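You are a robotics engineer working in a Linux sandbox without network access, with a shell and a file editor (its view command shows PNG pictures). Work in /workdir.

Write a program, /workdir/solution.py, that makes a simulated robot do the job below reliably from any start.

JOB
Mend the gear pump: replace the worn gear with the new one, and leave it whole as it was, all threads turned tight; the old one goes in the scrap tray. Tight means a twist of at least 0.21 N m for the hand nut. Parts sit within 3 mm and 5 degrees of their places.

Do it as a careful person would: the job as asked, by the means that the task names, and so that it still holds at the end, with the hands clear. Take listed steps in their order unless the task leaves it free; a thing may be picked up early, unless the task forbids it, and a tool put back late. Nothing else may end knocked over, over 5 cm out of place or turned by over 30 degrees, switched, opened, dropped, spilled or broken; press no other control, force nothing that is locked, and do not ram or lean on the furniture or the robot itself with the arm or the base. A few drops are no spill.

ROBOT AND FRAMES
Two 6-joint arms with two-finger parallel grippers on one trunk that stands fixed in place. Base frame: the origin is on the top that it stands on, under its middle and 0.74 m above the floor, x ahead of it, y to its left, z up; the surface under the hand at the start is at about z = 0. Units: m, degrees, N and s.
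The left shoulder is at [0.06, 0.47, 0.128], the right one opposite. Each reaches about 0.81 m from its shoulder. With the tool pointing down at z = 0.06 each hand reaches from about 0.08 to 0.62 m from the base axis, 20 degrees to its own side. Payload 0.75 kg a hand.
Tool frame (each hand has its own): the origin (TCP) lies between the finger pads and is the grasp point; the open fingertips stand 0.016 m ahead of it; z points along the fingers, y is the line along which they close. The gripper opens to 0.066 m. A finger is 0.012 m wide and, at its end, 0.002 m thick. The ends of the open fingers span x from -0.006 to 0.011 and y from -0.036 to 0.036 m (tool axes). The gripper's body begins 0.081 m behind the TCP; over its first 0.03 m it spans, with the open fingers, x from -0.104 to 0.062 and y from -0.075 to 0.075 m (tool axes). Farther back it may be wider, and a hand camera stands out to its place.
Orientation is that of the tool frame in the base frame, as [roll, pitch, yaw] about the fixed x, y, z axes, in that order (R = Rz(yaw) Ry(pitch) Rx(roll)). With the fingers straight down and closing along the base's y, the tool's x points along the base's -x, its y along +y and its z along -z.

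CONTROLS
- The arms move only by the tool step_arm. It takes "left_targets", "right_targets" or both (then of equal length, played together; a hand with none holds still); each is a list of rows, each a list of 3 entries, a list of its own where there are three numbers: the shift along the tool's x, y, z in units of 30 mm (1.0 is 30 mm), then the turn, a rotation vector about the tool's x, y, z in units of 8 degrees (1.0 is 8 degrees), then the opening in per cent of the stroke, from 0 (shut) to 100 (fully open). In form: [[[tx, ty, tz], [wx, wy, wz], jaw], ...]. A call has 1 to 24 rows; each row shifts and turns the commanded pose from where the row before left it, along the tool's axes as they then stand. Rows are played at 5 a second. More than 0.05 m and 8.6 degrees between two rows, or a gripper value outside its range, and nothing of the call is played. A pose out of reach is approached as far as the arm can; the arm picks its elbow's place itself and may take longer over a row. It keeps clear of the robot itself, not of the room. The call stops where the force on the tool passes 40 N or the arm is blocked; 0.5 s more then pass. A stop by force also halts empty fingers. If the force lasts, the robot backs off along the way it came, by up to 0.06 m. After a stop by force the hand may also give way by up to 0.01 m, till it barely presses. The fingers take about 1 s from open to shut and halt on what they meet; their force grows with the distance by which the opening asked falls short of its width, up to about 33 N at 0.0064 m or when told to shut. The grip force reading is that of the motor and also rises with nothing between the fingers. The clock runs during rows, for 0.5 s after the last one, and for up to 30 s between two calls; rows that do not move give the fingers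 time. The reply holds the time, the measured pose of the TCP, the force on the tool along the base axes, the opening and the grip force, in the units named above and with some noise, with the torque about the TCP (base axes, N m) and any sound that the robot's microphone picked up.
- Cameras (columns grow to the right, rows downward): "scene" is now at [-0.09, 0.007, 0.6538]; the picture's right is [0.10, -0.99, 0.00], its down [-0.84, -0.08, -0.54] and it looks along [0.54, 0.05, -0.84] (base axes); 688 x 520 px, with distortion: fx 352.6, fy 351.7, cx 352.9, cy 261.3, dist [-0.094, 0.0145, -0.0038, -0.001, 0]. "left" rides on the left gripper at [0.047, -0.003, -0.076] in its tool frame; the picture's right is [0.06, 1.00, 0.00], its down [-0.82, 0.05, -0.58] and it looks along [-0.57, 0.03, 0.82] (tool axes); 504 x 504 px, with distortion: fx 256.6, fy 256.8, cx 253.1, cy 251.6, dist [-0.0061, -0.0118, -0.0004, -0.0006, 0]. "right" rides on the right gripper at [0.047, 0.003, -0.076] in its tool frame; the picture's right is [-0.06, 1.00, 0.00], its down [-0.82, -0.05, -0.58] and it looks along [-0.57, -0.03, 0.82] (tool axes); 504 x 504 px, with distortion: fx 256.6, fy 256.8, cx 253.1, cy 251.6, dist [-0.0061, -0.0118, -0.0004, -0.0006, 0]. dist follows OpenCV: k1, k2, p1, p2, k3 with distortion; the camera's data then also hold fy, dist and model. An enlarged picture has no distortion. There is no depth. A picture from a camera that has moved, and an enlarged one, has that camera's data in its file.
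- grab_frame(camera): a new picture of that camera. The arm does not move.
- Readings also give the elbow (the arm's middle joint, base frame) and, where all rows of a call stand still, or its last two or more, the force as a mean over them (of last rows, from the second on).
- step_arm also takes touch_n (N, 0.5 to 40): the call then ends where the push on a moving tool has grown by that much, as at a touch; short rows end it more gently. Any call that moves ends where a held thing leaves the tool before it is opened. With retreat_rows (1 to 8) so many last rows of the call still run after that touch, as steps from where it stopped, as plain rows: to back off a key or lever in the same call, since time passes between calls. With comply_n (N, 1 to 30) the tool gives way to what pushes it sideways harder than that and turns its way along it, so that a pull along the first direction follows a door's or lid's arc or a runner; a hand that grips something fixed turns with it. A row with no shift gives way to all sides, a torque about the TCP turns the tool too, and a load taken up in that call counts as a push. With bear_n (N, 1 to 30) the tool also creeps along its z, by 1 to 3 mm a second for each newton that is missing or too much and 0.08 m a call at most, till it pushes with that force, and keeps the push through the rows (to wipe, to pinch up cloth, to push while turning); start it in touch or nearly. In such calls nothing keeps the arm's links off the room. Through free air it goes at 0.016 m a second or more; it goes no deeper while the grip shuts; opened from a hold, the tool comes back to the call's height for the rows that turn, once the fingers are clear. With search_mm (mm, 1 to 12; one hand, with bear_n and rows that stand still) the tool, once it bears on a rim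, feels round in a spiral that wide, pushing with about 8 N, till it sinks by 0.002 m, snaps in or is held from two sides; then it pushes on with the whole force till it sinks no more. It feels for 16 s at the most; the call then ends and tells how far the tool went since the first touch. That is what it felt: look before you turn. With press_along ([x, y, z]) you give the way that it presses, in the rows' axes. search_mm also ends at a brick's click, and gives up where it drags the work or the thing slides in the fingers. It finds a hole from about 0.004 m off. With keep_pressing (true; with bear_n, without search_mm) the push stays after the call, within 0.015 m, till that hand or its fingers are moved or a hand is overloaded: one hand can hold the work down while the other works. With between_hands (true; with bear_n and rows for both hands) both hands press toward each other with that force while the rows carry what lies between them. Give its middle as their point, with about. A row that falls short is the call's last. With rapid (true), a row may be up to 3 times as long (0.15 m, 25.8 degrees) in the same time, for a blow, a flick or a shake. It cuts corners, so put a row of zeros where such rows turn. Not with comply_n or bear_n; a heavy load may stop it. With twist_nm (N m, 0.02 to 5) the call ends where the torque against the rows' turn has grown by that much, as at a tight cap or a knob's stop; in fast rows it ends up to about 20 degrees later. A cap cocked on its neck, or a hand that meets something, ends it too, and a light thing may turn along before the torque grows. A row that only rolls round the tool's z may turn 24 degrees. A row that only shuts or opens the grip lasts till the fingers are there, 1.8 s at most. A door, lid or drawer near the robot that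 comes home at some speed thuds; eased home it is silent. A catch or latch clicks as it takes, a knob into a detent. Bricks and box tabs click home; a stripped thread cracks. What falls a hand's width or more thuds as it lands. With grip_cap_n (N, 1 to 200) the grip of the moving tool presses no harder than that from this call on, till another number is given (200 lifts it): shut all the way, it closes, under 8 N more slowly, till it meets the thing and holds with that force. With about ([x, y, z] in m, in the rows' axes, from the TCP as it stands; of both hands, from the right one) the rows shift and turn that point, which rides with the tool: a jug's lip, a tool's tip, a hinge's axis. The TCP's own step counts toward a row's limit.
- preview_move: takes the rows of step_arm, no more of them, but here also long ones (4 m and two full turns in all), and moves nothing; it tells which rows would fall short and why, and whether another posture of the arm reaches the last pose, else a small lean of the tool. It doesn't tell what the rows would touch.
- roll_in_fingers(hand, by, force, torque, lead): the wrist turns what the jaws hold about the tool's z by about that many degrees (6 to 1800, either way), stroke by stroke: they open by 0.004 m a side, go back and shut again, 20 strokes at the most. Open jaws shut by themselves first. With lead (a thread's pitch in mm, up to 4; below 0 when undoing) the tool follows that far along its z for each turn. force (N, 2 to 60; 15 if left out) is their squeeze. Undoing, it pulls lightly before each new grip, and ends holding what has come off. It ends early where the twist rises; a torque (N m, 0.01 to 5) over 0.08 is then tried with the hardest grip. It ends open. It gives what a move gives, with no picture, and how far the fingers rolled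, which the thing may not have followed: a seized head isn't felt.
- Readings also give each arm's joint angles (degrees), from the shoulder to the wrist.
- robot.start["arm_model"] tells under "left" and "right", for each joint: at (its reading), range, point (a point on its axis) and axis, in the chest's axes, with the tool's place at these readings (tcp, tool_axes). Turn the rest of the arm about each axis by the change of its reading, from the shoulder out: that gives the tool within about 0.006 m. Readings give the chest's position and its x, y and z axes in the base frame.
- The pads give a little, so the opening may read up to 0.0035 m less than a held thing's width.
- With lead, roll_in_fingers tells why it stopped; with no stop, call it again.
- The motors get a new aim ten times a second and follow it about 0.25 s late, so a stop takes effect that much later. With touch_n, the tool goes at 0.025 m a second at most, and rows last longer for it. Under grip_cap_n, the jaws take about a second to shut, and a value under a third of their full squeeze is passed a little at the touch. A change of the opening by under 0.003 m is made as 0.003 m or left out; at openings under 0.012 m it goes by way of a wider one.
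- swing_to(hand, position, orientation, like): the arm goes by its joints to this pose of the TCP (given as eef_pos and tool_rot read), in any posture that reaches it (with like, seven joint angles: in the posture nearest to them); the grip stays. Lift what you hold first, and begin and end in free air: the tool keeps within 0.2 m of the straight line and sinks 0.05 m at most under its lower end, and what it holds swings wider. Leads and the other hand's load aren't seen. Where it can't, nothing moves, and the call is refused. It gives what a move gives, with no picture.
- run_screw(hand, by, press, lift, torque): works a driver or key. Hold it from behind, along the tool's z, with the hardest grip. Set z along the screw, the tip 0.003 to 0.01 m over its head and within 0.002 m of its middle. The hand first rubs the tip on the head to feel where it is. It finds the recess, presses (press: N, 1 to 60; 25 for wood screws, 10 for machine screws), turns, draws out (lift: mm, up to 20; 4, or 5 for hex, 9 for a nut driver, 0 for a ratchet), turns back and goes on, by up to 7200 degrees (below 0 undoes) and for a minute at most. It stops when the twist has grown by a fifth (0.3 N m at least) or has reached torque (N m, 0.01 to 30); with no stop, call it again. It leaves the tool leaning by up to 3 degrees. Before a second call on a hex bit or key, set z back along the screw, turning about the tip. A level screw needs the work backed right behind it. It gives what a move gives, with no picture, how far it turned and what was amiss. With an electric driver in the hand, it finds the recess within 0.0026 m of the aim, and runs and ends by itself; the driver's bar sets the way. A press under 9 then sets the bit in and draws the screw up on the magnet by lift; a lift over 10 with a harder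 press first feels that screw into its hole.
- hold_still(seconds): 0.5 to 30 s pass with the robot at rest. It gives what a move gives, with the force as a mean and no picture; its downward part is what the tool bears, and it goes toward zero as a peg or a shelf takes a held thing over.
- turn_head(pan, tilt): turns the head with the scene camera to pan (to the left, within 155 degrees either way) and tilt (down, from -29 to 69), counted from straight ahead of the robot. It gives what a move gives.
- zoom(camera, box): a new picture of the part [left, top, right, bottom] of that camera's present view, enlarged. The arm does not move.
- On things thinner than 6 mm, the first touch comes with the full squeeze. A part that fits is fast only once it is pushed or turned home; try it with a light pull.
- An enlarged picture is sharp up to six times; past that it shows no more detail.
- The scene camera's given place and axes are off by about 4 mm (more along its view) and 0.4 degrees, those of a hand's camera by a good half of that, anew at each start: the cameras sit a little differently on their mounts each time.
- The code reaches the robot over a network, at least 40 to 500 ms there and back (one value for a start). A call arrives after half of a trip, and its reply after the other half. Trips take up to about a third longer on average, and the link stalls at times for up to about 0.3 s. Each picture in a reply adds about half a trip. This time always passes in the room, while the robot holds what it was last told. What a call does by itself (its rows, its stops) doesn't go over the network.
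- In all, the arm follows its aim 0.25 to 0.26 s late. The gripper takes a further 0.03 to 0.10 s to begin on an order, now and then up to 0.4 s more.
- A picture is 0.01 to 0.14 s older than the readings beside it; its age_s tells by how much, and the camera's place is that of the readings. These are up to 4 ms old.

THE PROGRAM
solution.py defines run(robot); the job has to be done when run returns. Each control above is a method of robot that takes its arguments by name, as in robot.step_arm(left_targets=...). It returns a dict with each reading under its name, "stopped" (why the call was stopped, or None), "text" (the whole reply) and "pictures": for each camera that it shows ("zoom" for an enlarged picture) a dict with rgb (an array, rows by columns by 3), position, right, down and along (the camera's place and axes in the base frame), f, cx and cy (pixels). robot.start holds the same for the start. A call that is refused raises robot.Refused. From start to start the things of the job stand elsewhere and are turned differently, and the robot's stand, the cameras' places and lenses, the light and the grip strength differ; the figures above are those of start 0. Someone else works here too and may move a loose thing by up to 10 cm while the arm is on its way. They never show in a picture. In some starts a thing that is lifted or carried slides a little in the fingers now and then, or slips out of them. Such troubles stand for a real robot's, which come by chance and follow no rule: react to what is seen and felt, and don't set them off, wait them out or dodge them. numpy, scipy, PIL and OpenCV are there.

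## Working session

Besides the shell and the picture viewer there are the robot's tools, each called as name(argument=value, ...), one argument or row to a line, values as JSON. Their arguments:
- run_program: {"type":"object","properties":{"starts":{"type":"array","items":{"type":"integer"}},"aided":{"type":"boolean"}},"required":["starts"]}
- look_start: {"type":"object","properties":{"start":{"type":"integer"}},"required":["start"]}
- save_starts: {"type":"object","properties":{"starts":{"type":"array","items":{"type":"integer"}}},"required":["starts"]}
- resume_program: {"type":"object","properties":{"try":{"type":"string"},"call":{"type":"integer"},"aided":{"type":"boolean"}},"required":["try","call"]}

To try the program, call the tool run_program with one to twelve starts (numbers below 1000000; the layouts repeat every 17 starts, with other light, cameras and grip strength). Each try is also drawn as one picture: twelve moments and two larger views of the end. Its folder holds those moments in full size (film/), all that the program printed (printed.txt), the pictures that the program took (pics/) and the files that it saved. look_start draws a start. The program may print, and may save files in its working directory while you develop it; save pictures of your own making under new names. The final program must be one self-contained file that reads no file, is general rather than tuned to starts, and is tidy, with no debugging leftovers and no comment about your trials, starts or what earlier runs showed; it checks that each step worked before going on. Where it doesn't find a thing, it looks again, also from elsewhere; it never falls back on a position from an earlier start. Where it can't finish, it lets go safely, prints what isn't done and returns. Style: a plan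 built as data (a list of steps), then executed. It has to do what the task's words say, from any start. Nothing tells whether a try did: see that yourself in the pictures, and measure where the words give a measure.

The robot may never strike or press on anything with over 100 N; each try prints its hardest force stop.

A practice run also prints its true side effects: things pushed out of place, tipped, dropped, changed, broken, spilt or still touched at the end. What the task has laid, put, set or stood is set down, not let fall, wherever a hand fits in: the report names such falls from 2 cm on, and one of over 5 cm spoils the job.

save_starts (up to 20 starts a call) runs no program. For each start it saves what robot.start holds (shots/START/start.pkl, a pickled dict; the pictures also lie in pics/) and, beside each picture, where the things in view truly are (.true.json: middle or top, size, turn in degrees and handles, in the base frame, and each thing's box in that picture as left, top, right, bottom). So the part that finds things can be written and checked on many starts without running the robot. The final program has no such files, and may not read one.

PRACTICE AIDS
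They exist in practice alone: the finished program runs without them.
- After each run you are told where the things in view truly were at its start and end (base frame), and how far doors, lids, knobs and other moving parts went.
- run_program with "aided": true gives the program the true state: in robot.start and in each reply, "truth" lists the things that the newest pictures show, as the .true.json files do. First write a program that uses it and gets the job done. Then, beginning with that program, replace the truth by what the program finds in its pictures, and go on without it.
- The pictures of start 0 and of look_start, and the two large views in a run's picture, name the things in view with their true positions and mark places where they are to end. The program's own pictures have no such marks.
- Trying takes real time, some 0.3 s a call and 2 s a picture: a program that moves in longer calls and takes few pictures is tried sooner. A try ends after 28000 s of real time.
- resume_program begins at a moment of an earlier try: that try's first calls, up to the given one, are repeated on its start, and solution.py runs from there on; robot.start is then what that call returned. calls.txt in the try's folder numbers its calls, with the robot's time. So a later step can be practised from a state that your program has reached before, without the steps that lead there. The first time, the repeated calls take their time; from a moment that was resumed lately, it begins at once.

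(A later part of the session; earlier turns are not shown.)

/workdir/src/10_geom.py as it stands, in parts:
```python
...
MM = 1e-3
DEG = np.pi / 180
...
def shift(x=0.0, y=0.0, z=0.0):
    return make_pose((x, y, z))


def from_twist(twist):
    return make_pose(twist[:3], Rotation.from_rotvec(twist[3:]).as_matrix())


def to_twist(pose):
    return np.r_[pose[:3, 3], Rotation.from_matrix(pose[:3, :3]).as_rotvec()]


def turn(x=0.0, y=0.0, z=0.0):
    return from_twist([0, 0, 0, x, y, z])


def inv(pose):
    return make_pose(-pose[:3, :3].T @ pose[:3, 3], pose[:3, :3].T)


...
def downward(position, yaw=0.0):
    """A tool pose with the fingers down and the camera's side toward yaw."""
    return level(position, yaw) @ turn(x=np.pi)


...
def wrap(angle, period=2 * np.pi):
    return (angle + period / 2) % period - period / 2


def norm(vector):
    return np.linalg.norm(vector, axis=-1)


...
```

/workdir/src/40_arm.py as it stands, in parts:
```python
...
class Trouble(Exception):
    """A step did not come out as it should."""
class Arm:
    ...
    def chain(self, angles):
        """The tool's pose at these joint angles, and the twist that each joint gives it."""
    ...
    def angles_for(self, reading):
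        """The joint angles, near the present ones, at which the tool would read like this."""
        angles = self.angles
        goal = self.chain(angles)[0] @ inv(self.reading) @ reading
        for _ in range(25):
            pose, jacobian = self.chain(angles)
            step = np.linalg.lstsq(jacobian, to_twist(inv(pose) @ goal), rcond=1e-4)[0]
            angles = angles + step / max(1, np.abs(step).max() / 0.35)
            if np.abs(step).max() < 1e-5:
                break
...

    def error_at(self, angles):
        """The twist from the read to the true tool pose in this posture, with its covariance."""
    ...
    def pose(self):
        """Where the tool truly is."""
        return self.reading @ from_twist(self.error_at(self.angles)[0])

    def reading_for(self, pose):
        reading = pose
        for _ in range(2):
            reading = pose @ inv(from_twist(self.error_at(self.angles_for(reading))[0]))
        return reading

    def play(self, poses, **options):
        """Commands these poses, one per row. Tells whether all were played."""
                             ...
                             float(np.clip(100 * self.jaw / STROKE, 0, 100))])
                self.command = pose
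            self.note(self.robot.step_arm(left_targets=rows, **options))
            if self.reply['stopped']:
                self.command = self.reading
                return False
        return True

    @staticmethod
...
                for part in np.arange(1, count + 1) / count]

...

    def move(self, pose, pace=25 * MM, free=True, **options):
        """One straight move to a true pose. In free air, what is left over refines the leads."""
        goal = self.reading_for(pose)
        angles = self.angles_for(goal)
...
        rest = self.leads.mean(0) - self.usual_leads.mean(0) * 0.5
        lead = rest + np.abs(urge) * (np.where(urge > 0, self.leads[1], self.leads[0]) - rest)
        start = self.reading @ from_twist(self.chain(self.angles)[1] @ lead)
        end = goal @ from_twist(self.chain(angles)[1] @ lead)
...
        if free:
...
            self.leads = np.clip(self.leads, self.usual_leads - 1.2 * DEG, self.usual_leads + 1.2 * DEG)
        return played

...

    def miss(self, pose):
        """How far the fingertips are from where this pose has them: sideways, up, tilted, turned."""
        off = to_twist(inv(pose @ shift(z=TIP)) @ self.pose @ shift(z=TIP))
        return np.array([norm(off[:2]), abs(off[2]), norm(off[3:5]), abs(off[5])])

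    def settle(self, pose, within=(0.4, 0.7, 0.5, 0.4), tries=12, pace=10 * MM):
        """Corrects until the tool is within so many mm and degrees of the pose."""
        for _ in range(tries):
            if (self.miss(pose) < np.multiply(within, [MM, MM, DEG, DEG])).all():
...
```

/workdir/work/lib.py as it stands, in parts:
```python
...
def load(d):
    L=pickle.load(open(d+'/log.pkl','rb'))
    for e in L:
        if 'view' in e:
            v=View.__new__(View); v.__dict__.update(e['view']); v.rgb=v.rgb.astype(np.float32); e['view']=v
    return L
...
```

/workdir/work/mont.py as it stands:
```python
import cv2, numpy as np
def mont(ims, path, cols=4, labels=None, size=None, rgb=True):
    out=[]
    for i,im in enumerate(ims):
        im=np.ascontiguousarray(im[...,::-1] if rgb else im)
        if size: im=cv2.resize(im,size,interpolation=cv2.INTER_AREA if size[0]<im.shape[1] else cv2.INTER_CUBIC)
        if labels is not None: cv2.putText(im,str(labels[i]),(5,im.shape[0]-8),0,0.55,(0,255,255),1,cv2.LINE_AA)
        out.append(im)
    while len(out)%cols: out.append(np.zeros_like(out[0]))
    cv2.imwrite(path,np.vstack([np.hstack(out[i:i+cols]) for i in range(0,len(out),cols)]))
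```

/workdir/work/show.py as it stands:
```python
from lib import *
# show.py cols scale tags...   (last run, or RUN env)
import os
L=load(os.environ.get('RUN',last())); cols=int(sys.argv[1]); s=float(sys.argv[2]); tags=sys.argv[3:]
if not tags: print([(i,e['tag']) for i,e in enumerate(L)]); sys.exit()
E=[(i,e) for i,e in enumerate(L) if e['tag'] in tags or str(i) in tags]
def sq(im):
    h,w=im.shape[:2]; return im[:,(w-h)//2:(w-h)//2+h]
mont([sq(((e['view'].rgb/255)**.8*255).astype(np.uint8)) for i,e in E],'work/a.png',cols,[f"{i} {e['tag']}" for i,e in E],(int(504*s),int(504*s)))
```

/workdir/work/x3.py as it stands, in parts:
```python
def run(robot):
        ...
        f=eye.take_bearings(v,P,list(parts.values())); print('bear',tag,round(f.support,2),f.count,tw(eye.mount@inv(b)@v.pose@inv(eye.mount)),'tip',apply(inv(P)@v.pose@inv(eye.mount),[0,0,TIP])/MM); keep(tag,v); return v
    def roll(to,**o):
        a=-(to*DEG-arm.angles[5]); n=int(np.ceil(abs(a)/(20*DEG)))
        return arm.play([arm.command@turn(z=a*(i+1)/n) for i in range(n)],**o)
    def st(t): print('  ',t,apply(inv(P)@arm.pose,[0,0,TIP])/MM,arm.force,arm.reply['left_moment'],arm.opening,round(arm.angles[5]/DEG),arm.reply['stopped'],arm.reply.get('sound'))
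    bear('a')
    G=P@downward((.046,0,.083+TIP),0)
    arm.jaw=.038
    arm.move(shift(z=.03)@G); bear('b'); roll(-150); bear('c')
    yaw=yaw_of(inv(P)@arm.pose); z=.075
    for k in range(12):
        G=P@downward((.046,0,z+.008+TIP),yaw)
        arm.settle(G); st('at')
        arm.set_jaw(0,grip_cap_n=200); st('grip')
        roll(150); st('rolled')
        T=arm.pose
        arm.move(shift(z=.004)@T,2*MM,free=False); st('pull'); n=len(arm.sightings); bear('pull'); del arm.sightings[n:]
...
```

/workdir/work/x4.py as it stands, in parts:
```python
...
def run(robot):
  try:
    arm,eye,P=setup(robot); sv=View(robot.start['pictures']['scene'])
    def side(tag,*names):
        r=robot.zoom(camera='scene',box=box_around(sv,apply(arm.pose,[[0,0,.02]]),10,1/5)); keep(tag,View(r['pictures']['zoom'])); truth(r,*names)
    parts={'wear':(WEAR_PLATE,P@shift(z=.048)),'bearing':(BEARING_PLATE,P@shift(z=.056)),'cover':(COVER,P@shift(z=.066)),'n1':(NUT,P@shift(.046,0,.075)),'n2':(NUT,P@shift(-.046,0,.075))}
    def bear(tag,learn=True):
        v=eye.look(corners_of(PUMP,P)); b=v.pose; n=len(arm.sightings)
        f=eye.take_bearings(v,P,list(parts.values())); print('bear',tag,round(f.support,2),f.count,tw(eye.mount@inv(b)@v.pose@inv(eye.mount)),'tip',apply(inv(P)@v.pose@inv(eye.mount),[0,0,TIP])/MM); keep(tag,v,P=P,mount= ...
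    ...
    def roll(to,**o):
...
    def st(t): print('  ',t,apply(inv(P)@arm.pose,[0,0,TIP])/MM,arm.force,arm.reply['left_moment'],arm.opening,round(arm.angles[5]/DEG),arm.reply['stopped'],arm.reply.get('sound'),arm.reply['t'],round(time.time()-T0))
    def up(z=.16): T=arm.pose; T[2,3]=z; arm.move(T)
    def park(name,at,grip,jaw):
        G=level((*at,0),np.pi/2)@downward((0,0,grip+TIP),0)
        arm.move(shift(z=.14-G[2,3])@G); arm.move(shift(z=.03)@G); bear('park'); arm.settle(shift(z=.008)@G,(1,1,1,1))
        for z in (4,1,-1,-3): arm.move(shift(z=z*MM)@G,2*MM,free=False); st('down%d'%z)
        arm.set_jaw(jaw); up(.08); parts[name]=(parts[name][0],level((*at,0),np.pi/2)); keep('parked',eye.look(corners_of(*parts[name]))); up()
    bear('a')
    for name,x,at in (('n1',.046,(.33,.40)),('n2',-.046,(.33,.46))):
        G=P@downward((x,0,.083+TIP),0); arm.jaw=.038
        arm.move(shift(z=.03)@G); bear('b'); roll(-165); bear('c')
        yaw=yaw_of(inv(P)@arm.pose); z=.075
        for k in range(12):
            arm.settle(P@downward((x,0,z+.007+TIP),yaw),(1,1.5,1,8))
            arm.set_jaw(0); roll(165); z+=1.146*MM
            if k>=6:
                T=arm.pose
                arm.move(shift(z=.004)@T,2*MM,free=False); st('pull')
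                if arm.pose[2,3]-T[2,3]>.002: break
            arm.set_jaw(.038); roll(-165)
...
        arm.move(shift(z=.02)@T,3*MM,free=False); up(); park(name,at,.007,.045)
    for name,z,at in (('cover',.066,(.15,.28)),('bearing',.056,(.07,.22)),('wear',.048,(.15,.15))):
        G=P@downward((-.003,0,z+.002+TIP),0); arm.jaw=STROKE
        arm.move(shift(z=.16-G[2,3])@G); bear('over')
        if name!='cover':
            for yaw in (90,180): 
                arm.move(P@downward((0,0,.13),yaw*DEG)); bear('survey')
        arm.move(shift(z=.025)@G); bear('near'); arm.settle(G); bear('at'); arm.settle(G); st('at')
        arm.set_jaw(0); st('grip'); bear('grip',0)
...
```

```bash
cd /workdir; cut -c1-120 $(ls -d runs/* | tail -1)/printed.txt | sed 's/None None//' | head -105 | tail -100; python3 work/show.py 4 1 lifted gears
```

```text
   pull [45.9   0.24 93.59] [ -1.1  -1.4 -10.3] [-0.18, -0.33, 0.01] 0.0284 149 
bear park 0.74 117 [ 1.46  0.09 -2.25  0.53  0.11  0.14] tip [ 75.91 -37.53  58.52]
   down4 [ 85.89 -36.61  26.51] [-10.3   6.    0.5] [0.07, 0.33, 0.01] 0.0281 175 
   down1 [ 85.65 -36.81  24.28] [-6.5  4.3  1.5] [0.05, 0.37, -0.01] 0.0281 175 
   down-1 [ 86.53 -36.98  22.25] [-8.2  5.   0.4] [0.24, 0.31, -0.15] 0.0281 174 
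   down-3 [ 85.85 -35.77  19.61] [-8.9  5.8  1.5] [0.22, 0.32, -0.09] 0.0281 174 
bear b 0.77 237 [ 0.69  1.49 -1.08  0.46  0.39  0.08] tip [100.35 -33.87 170.98]
bear c 0.74 231 [-0.74  1.03 -2.15  0.45  0.4   0.02] tip [ 99.3  -32.94 172.72]
   pull [-45.32  -1.35  89.16] [ -3.4   4.9 -32.2] [-0.64, -0.38, -0.06] 0.0281 150 
   pull [-44.79  -1.42  97.72] [-0.3 -0.1  0.6] [0.14, 0.03, -0.02] 0.0 149 stopped in row 4 (left hand): the held thing
bear park 0.9 44 [ 0. -0. -0.  0.  0. -0.] tip [60.91  7.36 81.16]
   down4 [104.38 -33.11  47.39] [-10.6   3.2   0.2] [0.23, 0.29, -0.11] 0.0 174 
   down1 [104.8  -32.87  44.64] [-9.9  4.6 -0.9] [0.06, 0.18, 0.01] 0.0 175 
   down-1 [104.32 -34.14  44.12] [-10.1   5.4  -1.6] [-0.07, 0.11, 0.05] 0.0 175 
   down-3 [105.38 -34.29  41.25] [-9.8  5.1  0.3] [0.19, 0.2, -0.07] 0.0 174 
bear over 0.83 268 [ 0.48 -1.02  2.07 -0.38 -0.28 -0.04] tip [109.83 -10.73 215.56]
bear near 0.85 257 [ 1.11 -0.65  1.44  0.04 -0.34  0.1 ] tip [112.99  19.35 179.07]
bear at 0.69 110 [ 1.44  0.74 -0.03  0.3   0.21 -0.15] tip [ 84.71 100.55 101.37]
   at [155.9  131.84 130.85] [-2.2  4.8  5.9] [0.17, 0.34, 0.02] 0.0653 -90 
   grip [155.47 131.99 130.35] [0.3 3.9 4.2] [-0.03, 0.11, -0.05] 0.0 -89 
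bear grip 0.72 130 [ 0.84  0.22 -0.68 -0.11  0.15 -0.08] tip [155.25 131.2  130.71]
   lift [74.24 82.66 95.35] [-4.6  8.7 -2.9] [0.36, 0.14, -0.05] 0.0 -62 
   lift [ 74.07  83.08 100.69] [-4.2  7.6 -4. ] [0.36, 0.13, -0.04] 0.0 -62 
   lift [ 74.    81.97 105.71] [-4.   8.6 -3.6] [0.36, 0.16, 0.0] 0.0 -63 
   lift [ 72.96  82.62 110.44] [-2.4  6.5 -2.9] [0.35, 0.13, -0.03] 0.0 -62 
   lift [ 72.56  82.99 114.16] [-4.5  7.8 -4.3] [0.34, 0.16, -0.04] 0.0 -63 
   lift [ 71.41  83.3  120.49] [-4.2  9.  -3.8] [0.35, 0.15, -0.02] 0.0 -63 
   lift [ 71.1   82.88 124.38] [-3.9  9.1 -3.9] [0.35, 0.19, -0.02] 0.0 -62 
bear lifted 0.8 97 [ 1.63 -0.49  1.09 -0.1  -0.09  0.1 ] tip [ 72.23  82.62 123.32]
   TRUTH pump cover [0.259, 0.273, 0.077] -90.0 0 [0.066, 0.087] [0.114, 0.054, 0.021]
inhand 0.10526315789473684 [ 0.09 -0.05  0.96 -0.96  1.59 -0.09]
bear park 0.7 77 [ 1.71  0.46  1.8  -0.06  0.34  0.08] tip [227.19 111.55 187.29]
   down4 [126.58 149.57 103.58] [-2.3  3.3  6.3] [0.22, 0.09, 0.02] 0.0 -55 
   down1 [123.84 148.9  102.  ] [0.7 4.6 6.6] [0.37, 0.04, 0.02] 0.0 -54 
   down-1 [123.58 149.66 100.6 ] [1.2 4.  7.9] [0.39, 0.0, 0.02] 0.0 -55 
   down-3 [123.17 151.09  99.01] [-3.2  2.4  6.7] [0.4, -0.01, 0.06] 0.0 -55 
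bear over 0.75 262 [ 0.87 -1.07 -0.63  0.17  0.14 -0.01] tip [ -9.58   6.67 174.7 ]
bear survey 0.85 258 [ 0.08  0.11 -0.21  0.03 -0.03  0.02] tip [ -0.53   4.7  142.57]
bear survey 0.83 266 [-0.64  0.34  0.12  0.08 -0.19 -0.02] tip [ -1.62   7.79 142.34]
bear near 0.86 226 [ 0.06 -0.48 -0.68  0.01  0.14  0.04] tip [ -1.55   6.92 111.84]
bear at 0.75 190 [-0.01 -0.08 -0.28  0.05  0.07  0.07] tip [ 1.69  5.05 87.61]
   at [ 0.94  4.99 88.46] [ 1.5 -0.3  8.1] [0.19, 0.3, 0.11] 0.066 -44 
   grip [ 1.53  4.28 87.14] [-0.5  3.1  3.7] [-0.03, -0.1, -0.01] 0.0 -44 
bear grip 0.87 158 [-0.29 -0.12  0.03  0.06 -0.    0.02] tip [ 0.94  4.38 86.99]
   lift [-1.68  7.9  92.62] [ 0.2 -2.   5.9] [0.37, 0.19, -0.08] 0.0 -44 
   lift [ 1.3   5.55 94.85] [ 4.5 -3.6  5. ] [0.19, 0.32, 0.03] 0.0 -44 
   lift [  1.95   3.72 100.75] [ 2.8 -3.1  5.1] [0.31, 0.18, -0.09] 0.0 -44 
   lift [  0.62   4.76 105.27] [ 3.  -4.6  4.6] [0.33, 0.14, -0.01] 0.0 -44 
   lift [ -1.39   6.12 110.51] [ 4.6 -3.9  4.7] [0.17, 0.33, -0.01] 0.0 -44 
   lift [  0.47   3.54 114.35] [ 5.2 -5.   4.6] [0.18, 0.26, 0.09] 0.0 -44 
   lift [ -0.11   2.96 118.39] [ 3.9 -6.3  3.7] [0.36, 0.15, 0.01] 0.0 -44 
   lift [ -0.01   2.4  122.01] [ 6.6 -6.5  3.7] [0.26, 0.28, 0.0] 0.0 -44 
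   lift [ -3.36   3.68 136.76] [ 8.6 -9.   3.7] [0.32, 0.2, 0.04] 0.0 -44 
bear lifted 0.0 0 [ 0.  0.  0.  0.  0. -0.] tip [ -3.39   3.83 136.41]
   TRUTH bearing plate [0.26, 0.272, 0.061] -90.0 0 [0.056, 0.066] [0.114, 0.051, 0.01]
inhand 0.20754716981132076 [ 0.62 -0.88 -0.06  0.71  3.68 -0.12]
bear park 0.72 34 [ 0. -0.  0. -0. -0. -0.] tip [-47.6  195.47  68.62]
   down4 [-45.8  190.38  42.05] [ 0.8 -1.6  6.8] [0.37, -0.11, -0.09] 0.0 -1 
   down1 [-45.94 193.01  38.24] [ 0.6 -0.7  6.3] [0.39, -0.09, -0.08] 0.0 -1 
   down-1 [-45.6  192.21  36.33] [ 0.5 -1.6  7.3] [0.38, 0.07, 0.08] 0.0 -1 
   down-3 [-45.86 191.37  34.51] [ 0.8 -1.8  7.1] [0.36, -0.08, -0.08] 0.0 -2 
bear over 0.58 274 [ 0.  0. -0.  0.  0. -0.] tip [ -1.32   0.04 171.86]
bear survey 0.66 253 [-0.03  0.3  -0.06 -0.   -0.    0.01] tip [ -0.31   5.24 138.76]
bear survey 0.57 238 [ 0. -0. -0.  0. -0. -0.] tip [  1.92   1.4  140.26]
bear near 0.62 251 [-0.06 -0.12  0.22  0.07 -0.16 -0.01] tip [  0.67   4.61 152.31]
bear at 0.66 230 [ 0.09  0.18 -0.23  0.01 -0.04 -0.03] tip [  3.75   0.68 128.97]
   at [  4.94   0.03 128.96] [ 0.9 -1.1  6.3] [0.31, 0.15, -0.07] 0.066 175 
   grip [  5.25   0.17 127.87] [-0.4  0.6  4.5] [0.07, 0.06, -0.04] 0.0 175 
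bear grip 0.69 205 [ 0.16  0.14 -0.21  0.02 -0.02 -0.01] tip [  4.97   0.3  127.69]
   lift [  5.85   0.54 132.27] [-1.7  1.7  1.9] [-0.05, -0.21, -0.03] 0.0 175 
   lift [  5.14   0.01 135.26] [ 0.9 -1.6  6.1] [0.33, 0.16, -0.07] 0.0 175 
   lift [  4.88   0.78 138.84] [ 0.9 -2.   6.1] [0.33, 0.19, -0.06] 0.0 175 
   lift [  4.24  -0.07 144.82] [ 0.5 -0.5  5.1] [0.14, 0.02, -0.05] 0.0 175 
   lift [  4.68   0.8  148.17] [ 0.8 -1.9  5.6] [0.25, 0.18, -0.05] 0.0 175 
   lift [  3.92   1.15 153.18] [ 0.5 -2.3  6.3] [0.34, 0.18, -0.02] 0.0 175 
   lift [  4.01   1.06 158.53] [ 0.7 -1.3  6.8] [0.35, 0.18, -0.06] 0.0 175 
   lift [  4.76   1.36 162.27] [ 1.6 -2.3  6.7] [0.33, 0.18, -0.07] 0.0 175 
   lift [  4.41   1.87 168.79] [ 0.9 -1.8  6.3] [0.34, 0.15, -0.07] 0.0 175 
   lift [  4.01   1.65 172.1 ] [ 1.4 -2.7  7.3] [0.31, 0.17, -0.07] 0.0 175 
bear lifted 0.68 54 [-0.25 -0.   -0.13 -0.02 -0.06  0.03] tip [  3.83   1.77 172.11]
   TRUTH wear plate [0.26, 0.272, 0.052] -90.0 0 [0.048, 0.056] [0.114, 0.048, 0.008]
inhand 0.11258278145695365 [-0.74  0.67  1.69  2.63  0.7  -0.71]
bear park 0.48 166 [ 0.  0. -0.  0. -0.  0.] tip [119.16  64.14 171.18]
   down4 [  9.47 158.9   83.19] [-0.2 10.3 -0.9] [0.34, 0.03, -0.04] 0.0 -53 
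   down1 [  9.35 159.2   81.66] [-0.5 10.1 -2. ] [0.4, 0.01, -0.04] 0.0 -54 
   down-1 [  9.4  159.9   81.21] [ 0.   9.1 -1.5] [0.21, 0.08, -0.02] 0.0 -53 
   down-3 [ 10.56 159.05  81.08] [-3.7  9.1 -3.4] [0.39, 0.01, -0.03] 0.0 -53 
bear open 0.48 118 [ 0.  0. -0.  0. -0. -0.] tip [161.81  57.11 177.35]
   TRUTH new gear [0.355, 0.317, 0.025] 89.0 0 [0.0, 0.05] [0.036, 0.034, 0.05]
bear open 0.91 229 [ 0.88 -0.76  2.   -0.04 -0.07 -0.03] tip [153.68  81.31 164.02]
   TRUTH new gear [0.355, 0.317, 0.025] 89.0 0 [0.0, 0.05] [0.036, 0.034, 0.05]
bear open 0.53 91 [ 0.  0.  0. -0. -0.  0.] tip [165.56 124.35 149.03]
   TRUTH new gear [0.355, 0.317, 0.025] 89.0 0 [0.0, 0.05] [0.036, 0.034, 0.05]
bear open 0.76 127 [-0.18  0.02 -0.46 -0.1  -0.02  0.03] tip [201.95  83.71 153.9 ]
   TRUTH new gear [0.355, 0.317, 0.025] 89.0 0 [0.0, 0.05] [0.036, 0.034, 0.05]
bear open 0.57 224 [ 0.  0. -0. -0. -0.  0.] tip [153.95  12.52 181.08]
   TRUTH new gear [0.355, 0.317, 0.025] 89.0 0 [0.0, 0.05] [0.036, 0.034, 0.05]
bear open 0.61 293 [-1.7   0.73  0.86  0.22 -0.18 -0.03] tip [149.27  12.97 178.91]
   TRUTH new gear [0.355, 0.317, 0.025] 89.0 0 [0.0, 0.05] [0.036, 0.034, 0.05]
bear open 0.91 329 [-2.14  0.19  1.58  0.52  0.21 -0.11] tip [152.99  71.82 174.04]
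```

View /workdir/work/a.png

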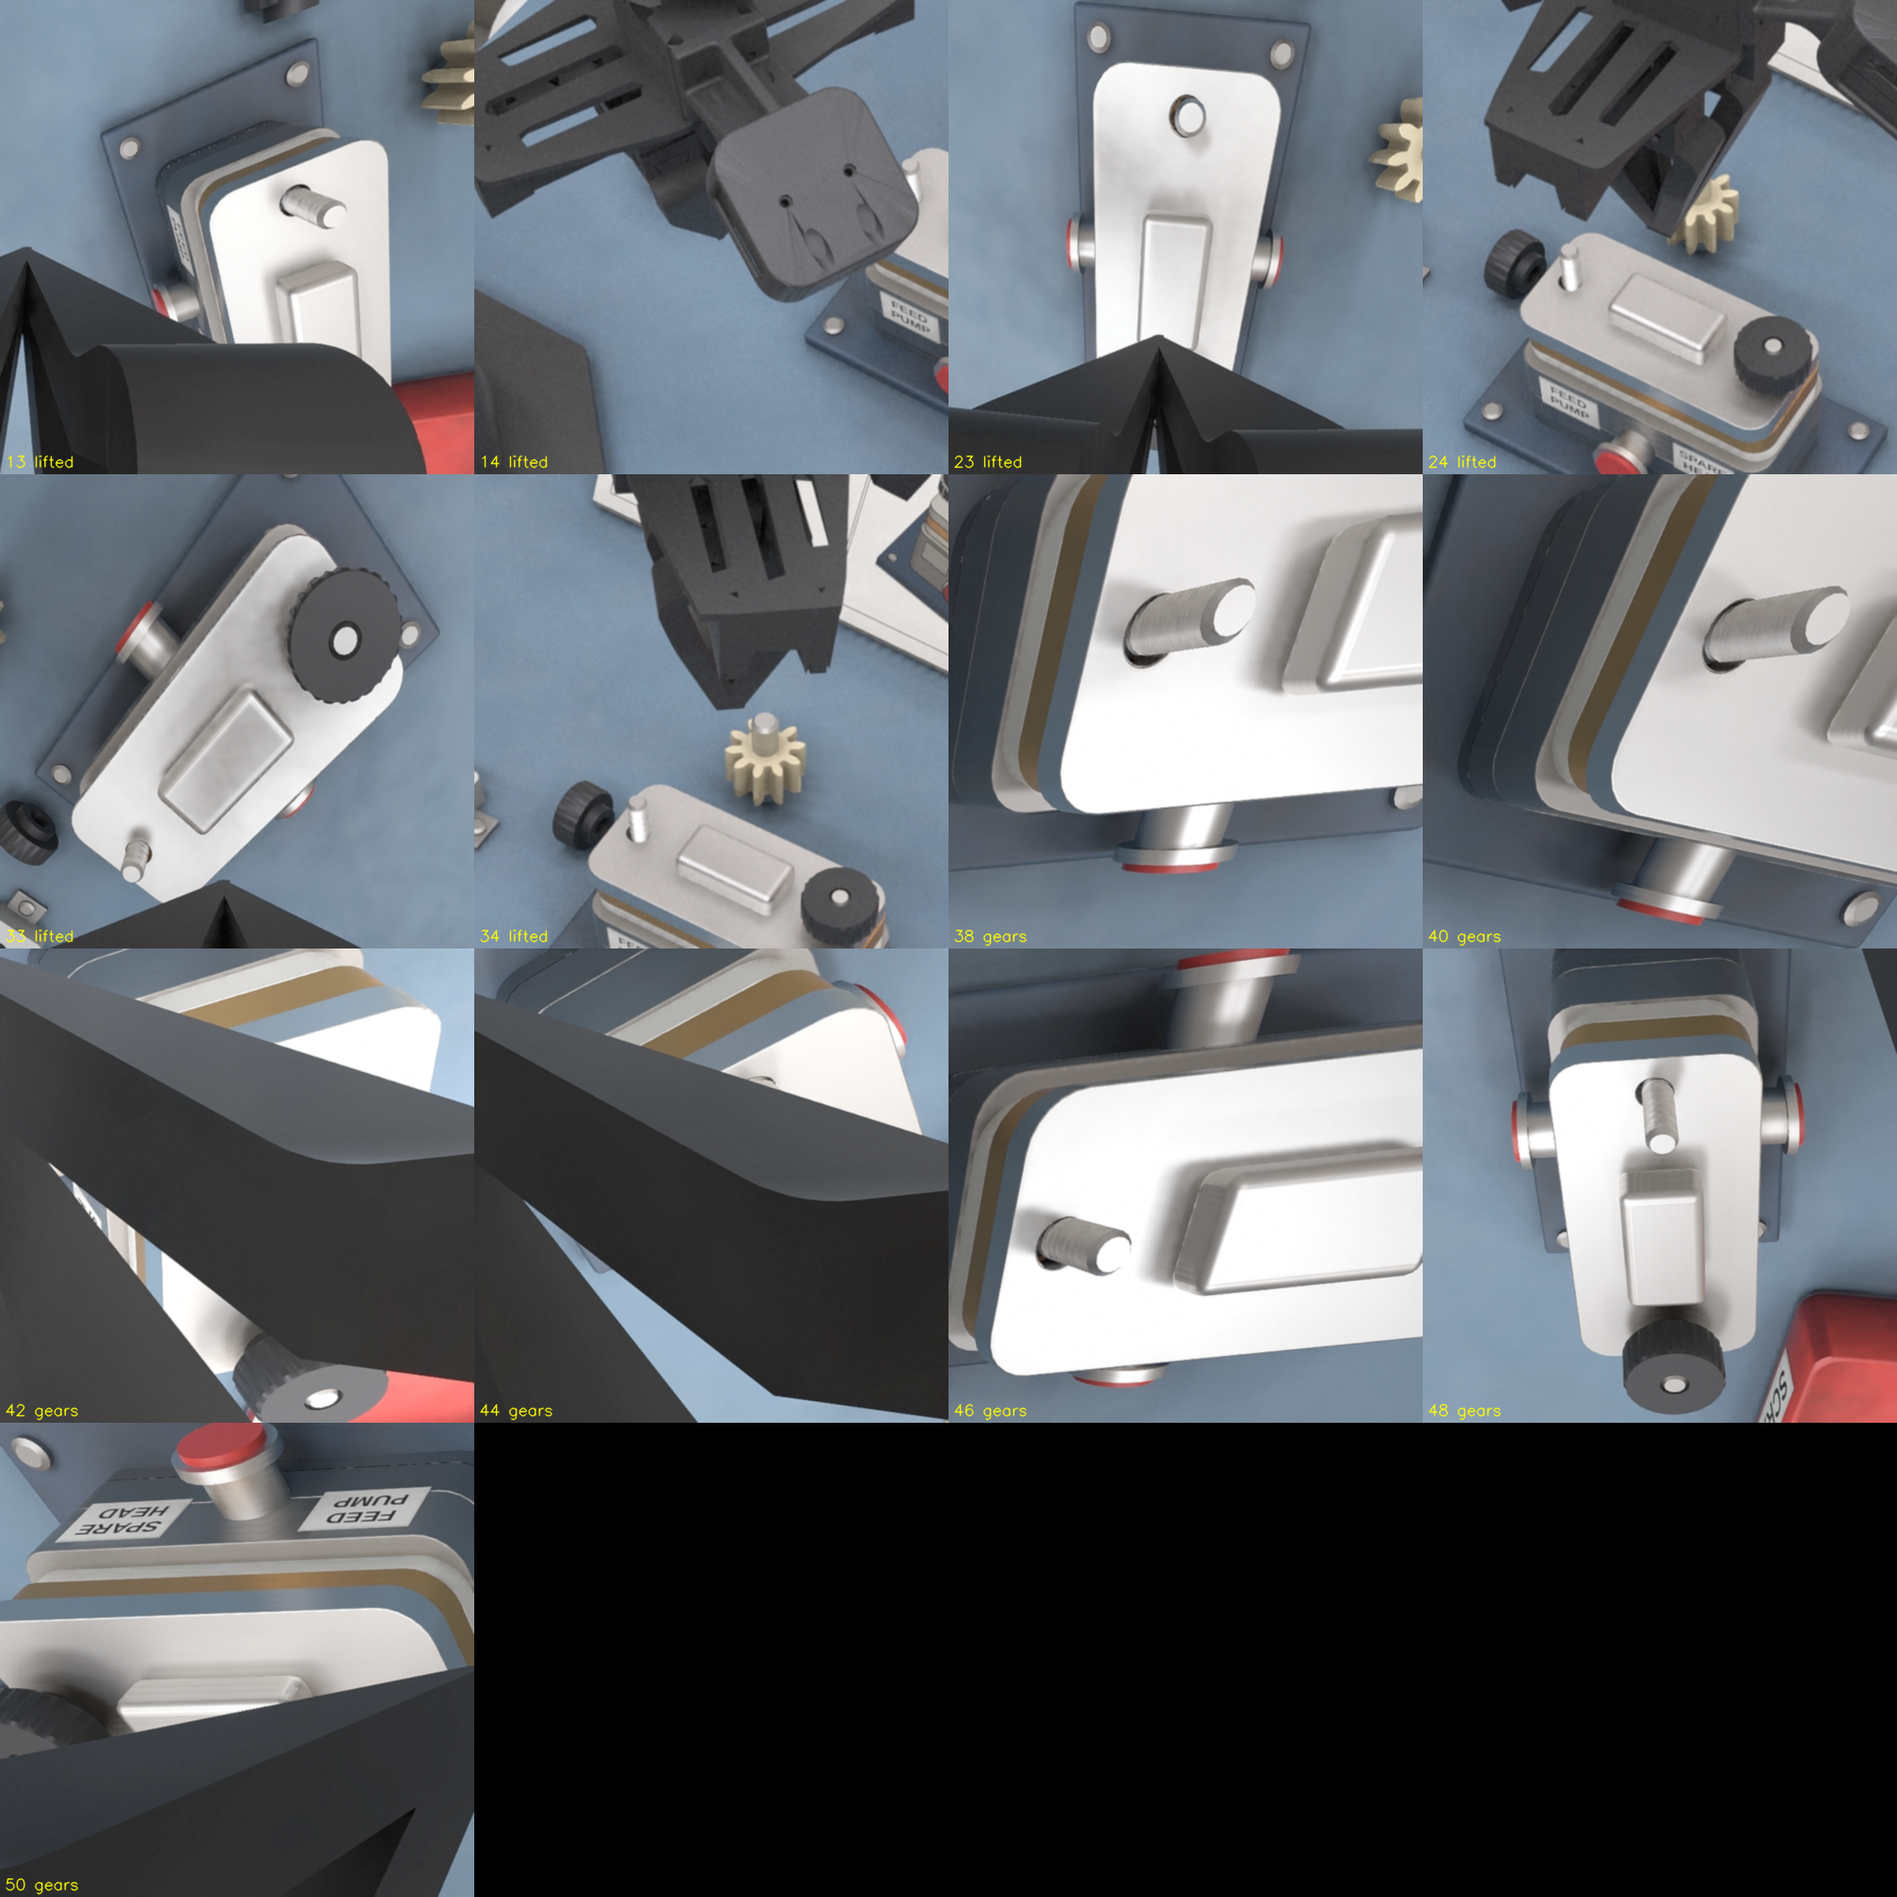

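```bash
cd /workdir
grep -n -i "stop\|force" runs/009_start3/calls.txt | head -20; sed -n '52,70p' runs/009_start3/calls.txt; ls -l --time-style=full-iso runs/009_start3 | head; grep -n "stopped in" runs/009_start3/printed.txt | cut -c1-400
```

```text
52 105.3 s step_arm
53 110.8 s step_arm
54 113.1 s step_arm
55 113.2 s zoom
56 118.8 s step_arm
57 120.7 s step_arm
58 122.6 s step_arm
59 128.1 s step_arm
60 129.9 s step_arm
61 135.4 s step_arm
62 137.3 s step_arm
63 142.7 s step_arm
64 144.6 s step_arm
65 150.2 s step_arm
66 152.0 s step_arm
67 157.5 s step_arm
68 159.3 s step_arm
69 164.8 s step_arm
70 166.7 s step_arm
total 53120
-rw-r--r-- 1 agent agent    14039 1970-01-01 00:00:00.000000000 +0000 calls.txt
drwxr-xr-x 2 agent agent     4096 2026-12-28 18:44:28.182941441 +0000 film
-rw-r--r-- 1 agent agent  1265649 1970-01-01 00:00:00.000000000 +0000 film.png
-rw-r--r-- 1 agent agent 53057184 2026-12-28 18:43:18.722938902 +0000 log.pkl
drwxr-xr-x 2 agent agent     4096 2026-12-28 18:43:18.665212073 +0000 pics
-rw-r--r-- 1 agent agent     9357 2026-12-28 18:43:18.678938900 +0000 printed.txt
-rw-r--r-- 1 agent agent    32575 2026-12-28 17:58:31.548996568 +0000 solution.py
15:   pull [-44.79  -1.42  97.72] [-0.3 -0.1  0.6] [0.14, 0.03, -0.02] 0.0 149 stopped in row 4 (left hand): the held thing left the tool; the commanded pose is now the measured one None
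```

```bash
cd /workdir && python3 - <<'EOF'
s=open('src/40_arm.py').read()
a=s.index("    @staticmethod\n    def line"); b=s.index("    def miss(")
s=s[:a]+'''    @staticmethod
    def line(start, end, pace, about=0.0):
        """Poses from start to end in a straight line, at most pace apart, rolling by about that angle."""
        way, change = end[:3, 3] - start[:3, 3], inv(start) @ end
        roll = about + wrap(np.arctan2(change[1, 0] - change[0, 1], change[0, 0] + change[1, 1]) - about)
        lean = to_twist(change @ turn(z=-roll))[3:]
        count = int(np.ceil(max(norm(way) / pace, np.hypot(norm(lean), roll) / (8 * DEG), 1)))
        return [shift(*way * part) @ start @ turn(*lean * part) @ turn(z=roll * part)
                for part in np.arange(1, count + 1) / count]

    def reaches(self, pose):
        angles = self.angles_for(pose)
        margin = np.minimum(angles - self.ranges[:, 0], self.ranges[:, 1] - angles).min()
        return margin > 6 * DEG and norm(self.chain(angles)[0][:3, 3] - pose[:3, 3]) < 5 * MM

    def move(self, pose, pace=25 * MM, free=True, **options):
        """One straight move to a true pose. In free air, what is left over refines the leads."""
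        goal = self.reading_for(pose)
        angles = self.angles_for(goal)
        if (angles < self.ranges[:, 0]).any() or (angles > self.ranges[:, 1]).any():
            raise Trouble('a pose is out of reach')
        roll = (angles - self.angles) @ [1, 0, 0, 0, 0, -1]
        if abs(roll) > 60 * DEG and not options:
            self.roll(roll)
        urge = np.clip((angles - self.angles) / (0.15 * DEG), -1, 1)
        rest = self.leads.mean(0) - self.usual_leads.mean(0) * 0.5
        lead = rest + np.abs(urge) * (np.where(urge > 0, self.leads[1], self.leads[0]) - rest)
        start = self.reading @ from_twist(self.chain(self.angles)[1] @ lead)
        end = goal @ from_twist(self.chain(angles)[1] @ lead)
        roll = (angles - self.angles) @ [1, 0, 0, 0, 0, -1]
        poses = self.line(start, end, pace, roll)
        if norm(to_twist(inv(self.command) @ poses[0]) / np.repeat([0.045, 8.4 * DEG], 3)) > 1 or len(poses) > 1:
            poses = self.line(self.command, start, 20 * MM) + poses
        played = self.play(poses, **options)
        if free:
            left_over = to_twist(inv(self.reading) @ goal)
            if not played or norm(left_over[:3]) > 20 * MM or norm(left_over[3:]) > 6 * DEG:
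                raise Trouble(f"the arm fell short of a pose ({self.reply['stopped']})")
            left_over = np.clip(np.linalg.solve(self.chain(self.angles)[1], left_over), -0.3 * DEG, 0.3 * DEG)
            self.leads += 0.4 * left_over * np.array([1 - urge, 1 + urge]) / 2
            self.leads = np.clip(self.leads, self.usual_leads - 1.2 * DEG, self.usual_leads + 1.2 * DEG)
        return played

    def roll(self, angle, pace=23 * DEG, **options):
        """Turns the tool about its own z, as far as the wrist allows."""
        angle = self.angles[5] - np.clip(self.angles[5] - angle, -168 * DEG, 168 * DEG)
        count = int(np.ceil(abs(angle) / pace)) or 1
        return self.play([self.command @ turn(z=angle * (n + 1) / count) for n in range(count)], **options)

'''+s[b:]
s=s.replace('''                break
        return angles
''','''                break
        return wrap(angles)
''')
open('src/40_arm.py','w').write(s)
s=open('work/x4.py').read()
s=s.replace('''        a=-(to*DEG-arm.angles[5]); n=int(np.ceil(abs(a)/(20*DEG)))
        return arm.play([arm.command@turn(z=a*(i+1)/n) for i in range(n)],**o)''','''        return arm.roll(arm.angles[5]-to*DEG,**o)''')
s=s.replace("roll(-150)","roll(-165)").replace("roll(150); z+=1.04*MM","roll(165); z+=1.146*MM").replace("k>=7","k>=6").replace("(.7,1,1,3)","(1,1.5,1,8)")
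s=s.replace("        arm.move(shift(z=.02)@T,3*MM","        assert arm.opening>.02\n        arm.move(shift(z=.02)@T,3*MM")
s=s.replace("arm.reply.get('sound'))","arm.reply.get('sound'),arm.reply['t'],round(time.time()-T0))").replace("def run(","T0=time.time()\ndef run(")
open('work/x4.py','w').write(s)
EOF
./mk x4; cat > work/t8.py <<'EOF'
from lib import *
class R: pass
r=R(); r.start=pickle.load(open('shots/3/start.pkl','rb'))
arm=Arm(r)
for p in ((.33,.40,.02),(.33,.46,.02),(.15,.28,.02),(.07,.22,.02),(.15,.15,.02),(.07,.22,.14),(.15,.28,.14),(.095,.33,.05),(.095,.33,.15),(.113,.351,.05),(.16,.07,.05),(.207,.463,.05),(0,.25,.02)):
    T=downward(p,np.pi/2); print(p,arm.angles_for(T)/DEG,arm.reaches(T))
EOF
python3 work/t8.py
```

```text
700 solution.py
(0.33, 0.4, 0.02) [ 14.44   0.52 133.22  -0.11  46.26 -75.49] True
(0.33, 0.46, 0.02) [  2.04  -0.89 135.    -0.11  45.87 -87.89] True
(0.15, 0.28, 0.02) [ 64.54 -11.26 146.75  -0.07  44.57 -25.41] True
(0.07, 0.22, 0.02) [ 87.61  -4.2  139.08  -0.04  45.19  -2.37] True
(0.15, 0.15, 0.02) [ 74.2    8.8  121.87  -0.06  49.4  -15.77] True
(0.07, 0.22, 0.14) [ 87.62 -17.88 125.73  -0.03  72.23  -2.37] True
(0.15, 0.28, 0.14) [ 64.55 -25.97 132.2   -0.05  73.82 -25.43] True
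(0.095, 0.33, 0.05) [ 75.83 -31.6  154.93  -0.05  56.74 -14.15] True
(0.095, 0.33, 0.15) [ 75.85 -41.16 139.43  -0.04  81.8  -14.15] True
(0.113, 0.351, 0.05) [ 65.84 -35.44 157.    -0.06  58.5  -24.13] True
(0.16, 0.07, 0.05) [ 75.88  18.05 100.85  -0.05  61.17 -14.1 ] True
(0.207, 0.463, 0.05) [  2.62 -30.81 154.44  -0.09  56.35 -87.33] True
(0, 0.25, 0.02) [105.16  -8.03 143.41  -0.    44.7   15.16] True
```

```bash
cd /workdir; ls; ls src work; wc -l src/*.py work/*.py
```

```text
__pycache__
mk
pics
runs
shots
solution.py
src
start0
work
src:
10_geom.py
20_solids.py
25_parts.py
30_view.py
40_arm.py
50_eye.py

work:
a.png
ba.py
dev_head.py
dims.py
he.pkl
leaf.png
lib.py
m0.png
m1.png
m2.png
mont.py
parts.png
show.py
t1.py
t2.py
t3.py
t4.py
t5.py
t6.py
t7.py
t8.py
x1.py
x2.py
x3.py
x4.py
   75 src/10_geom.py
  115 src/20_solids.py
   44 src/25_parts.py
  125 src/30_view.py
  178 src/40_arm.py
   81 src/50_eye.py
   22 work/ba.py
   27 work/dev_head.py
   46 work/dims.py
   26 work/lib.py
   10 work/mont.py
    9 work/show.py
   16 work/t1.py
   21 work/t2.py
   26 work/t3.py
   31 work/t4.py
   31 work/t5.py
   19 work/t6.py
   42 work/t7.py
    6 work/t8.py
   14 work/x1.py
   30 work/x2.py
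   34 work/x3.py
   55 work/x4.py
 1083 total
```

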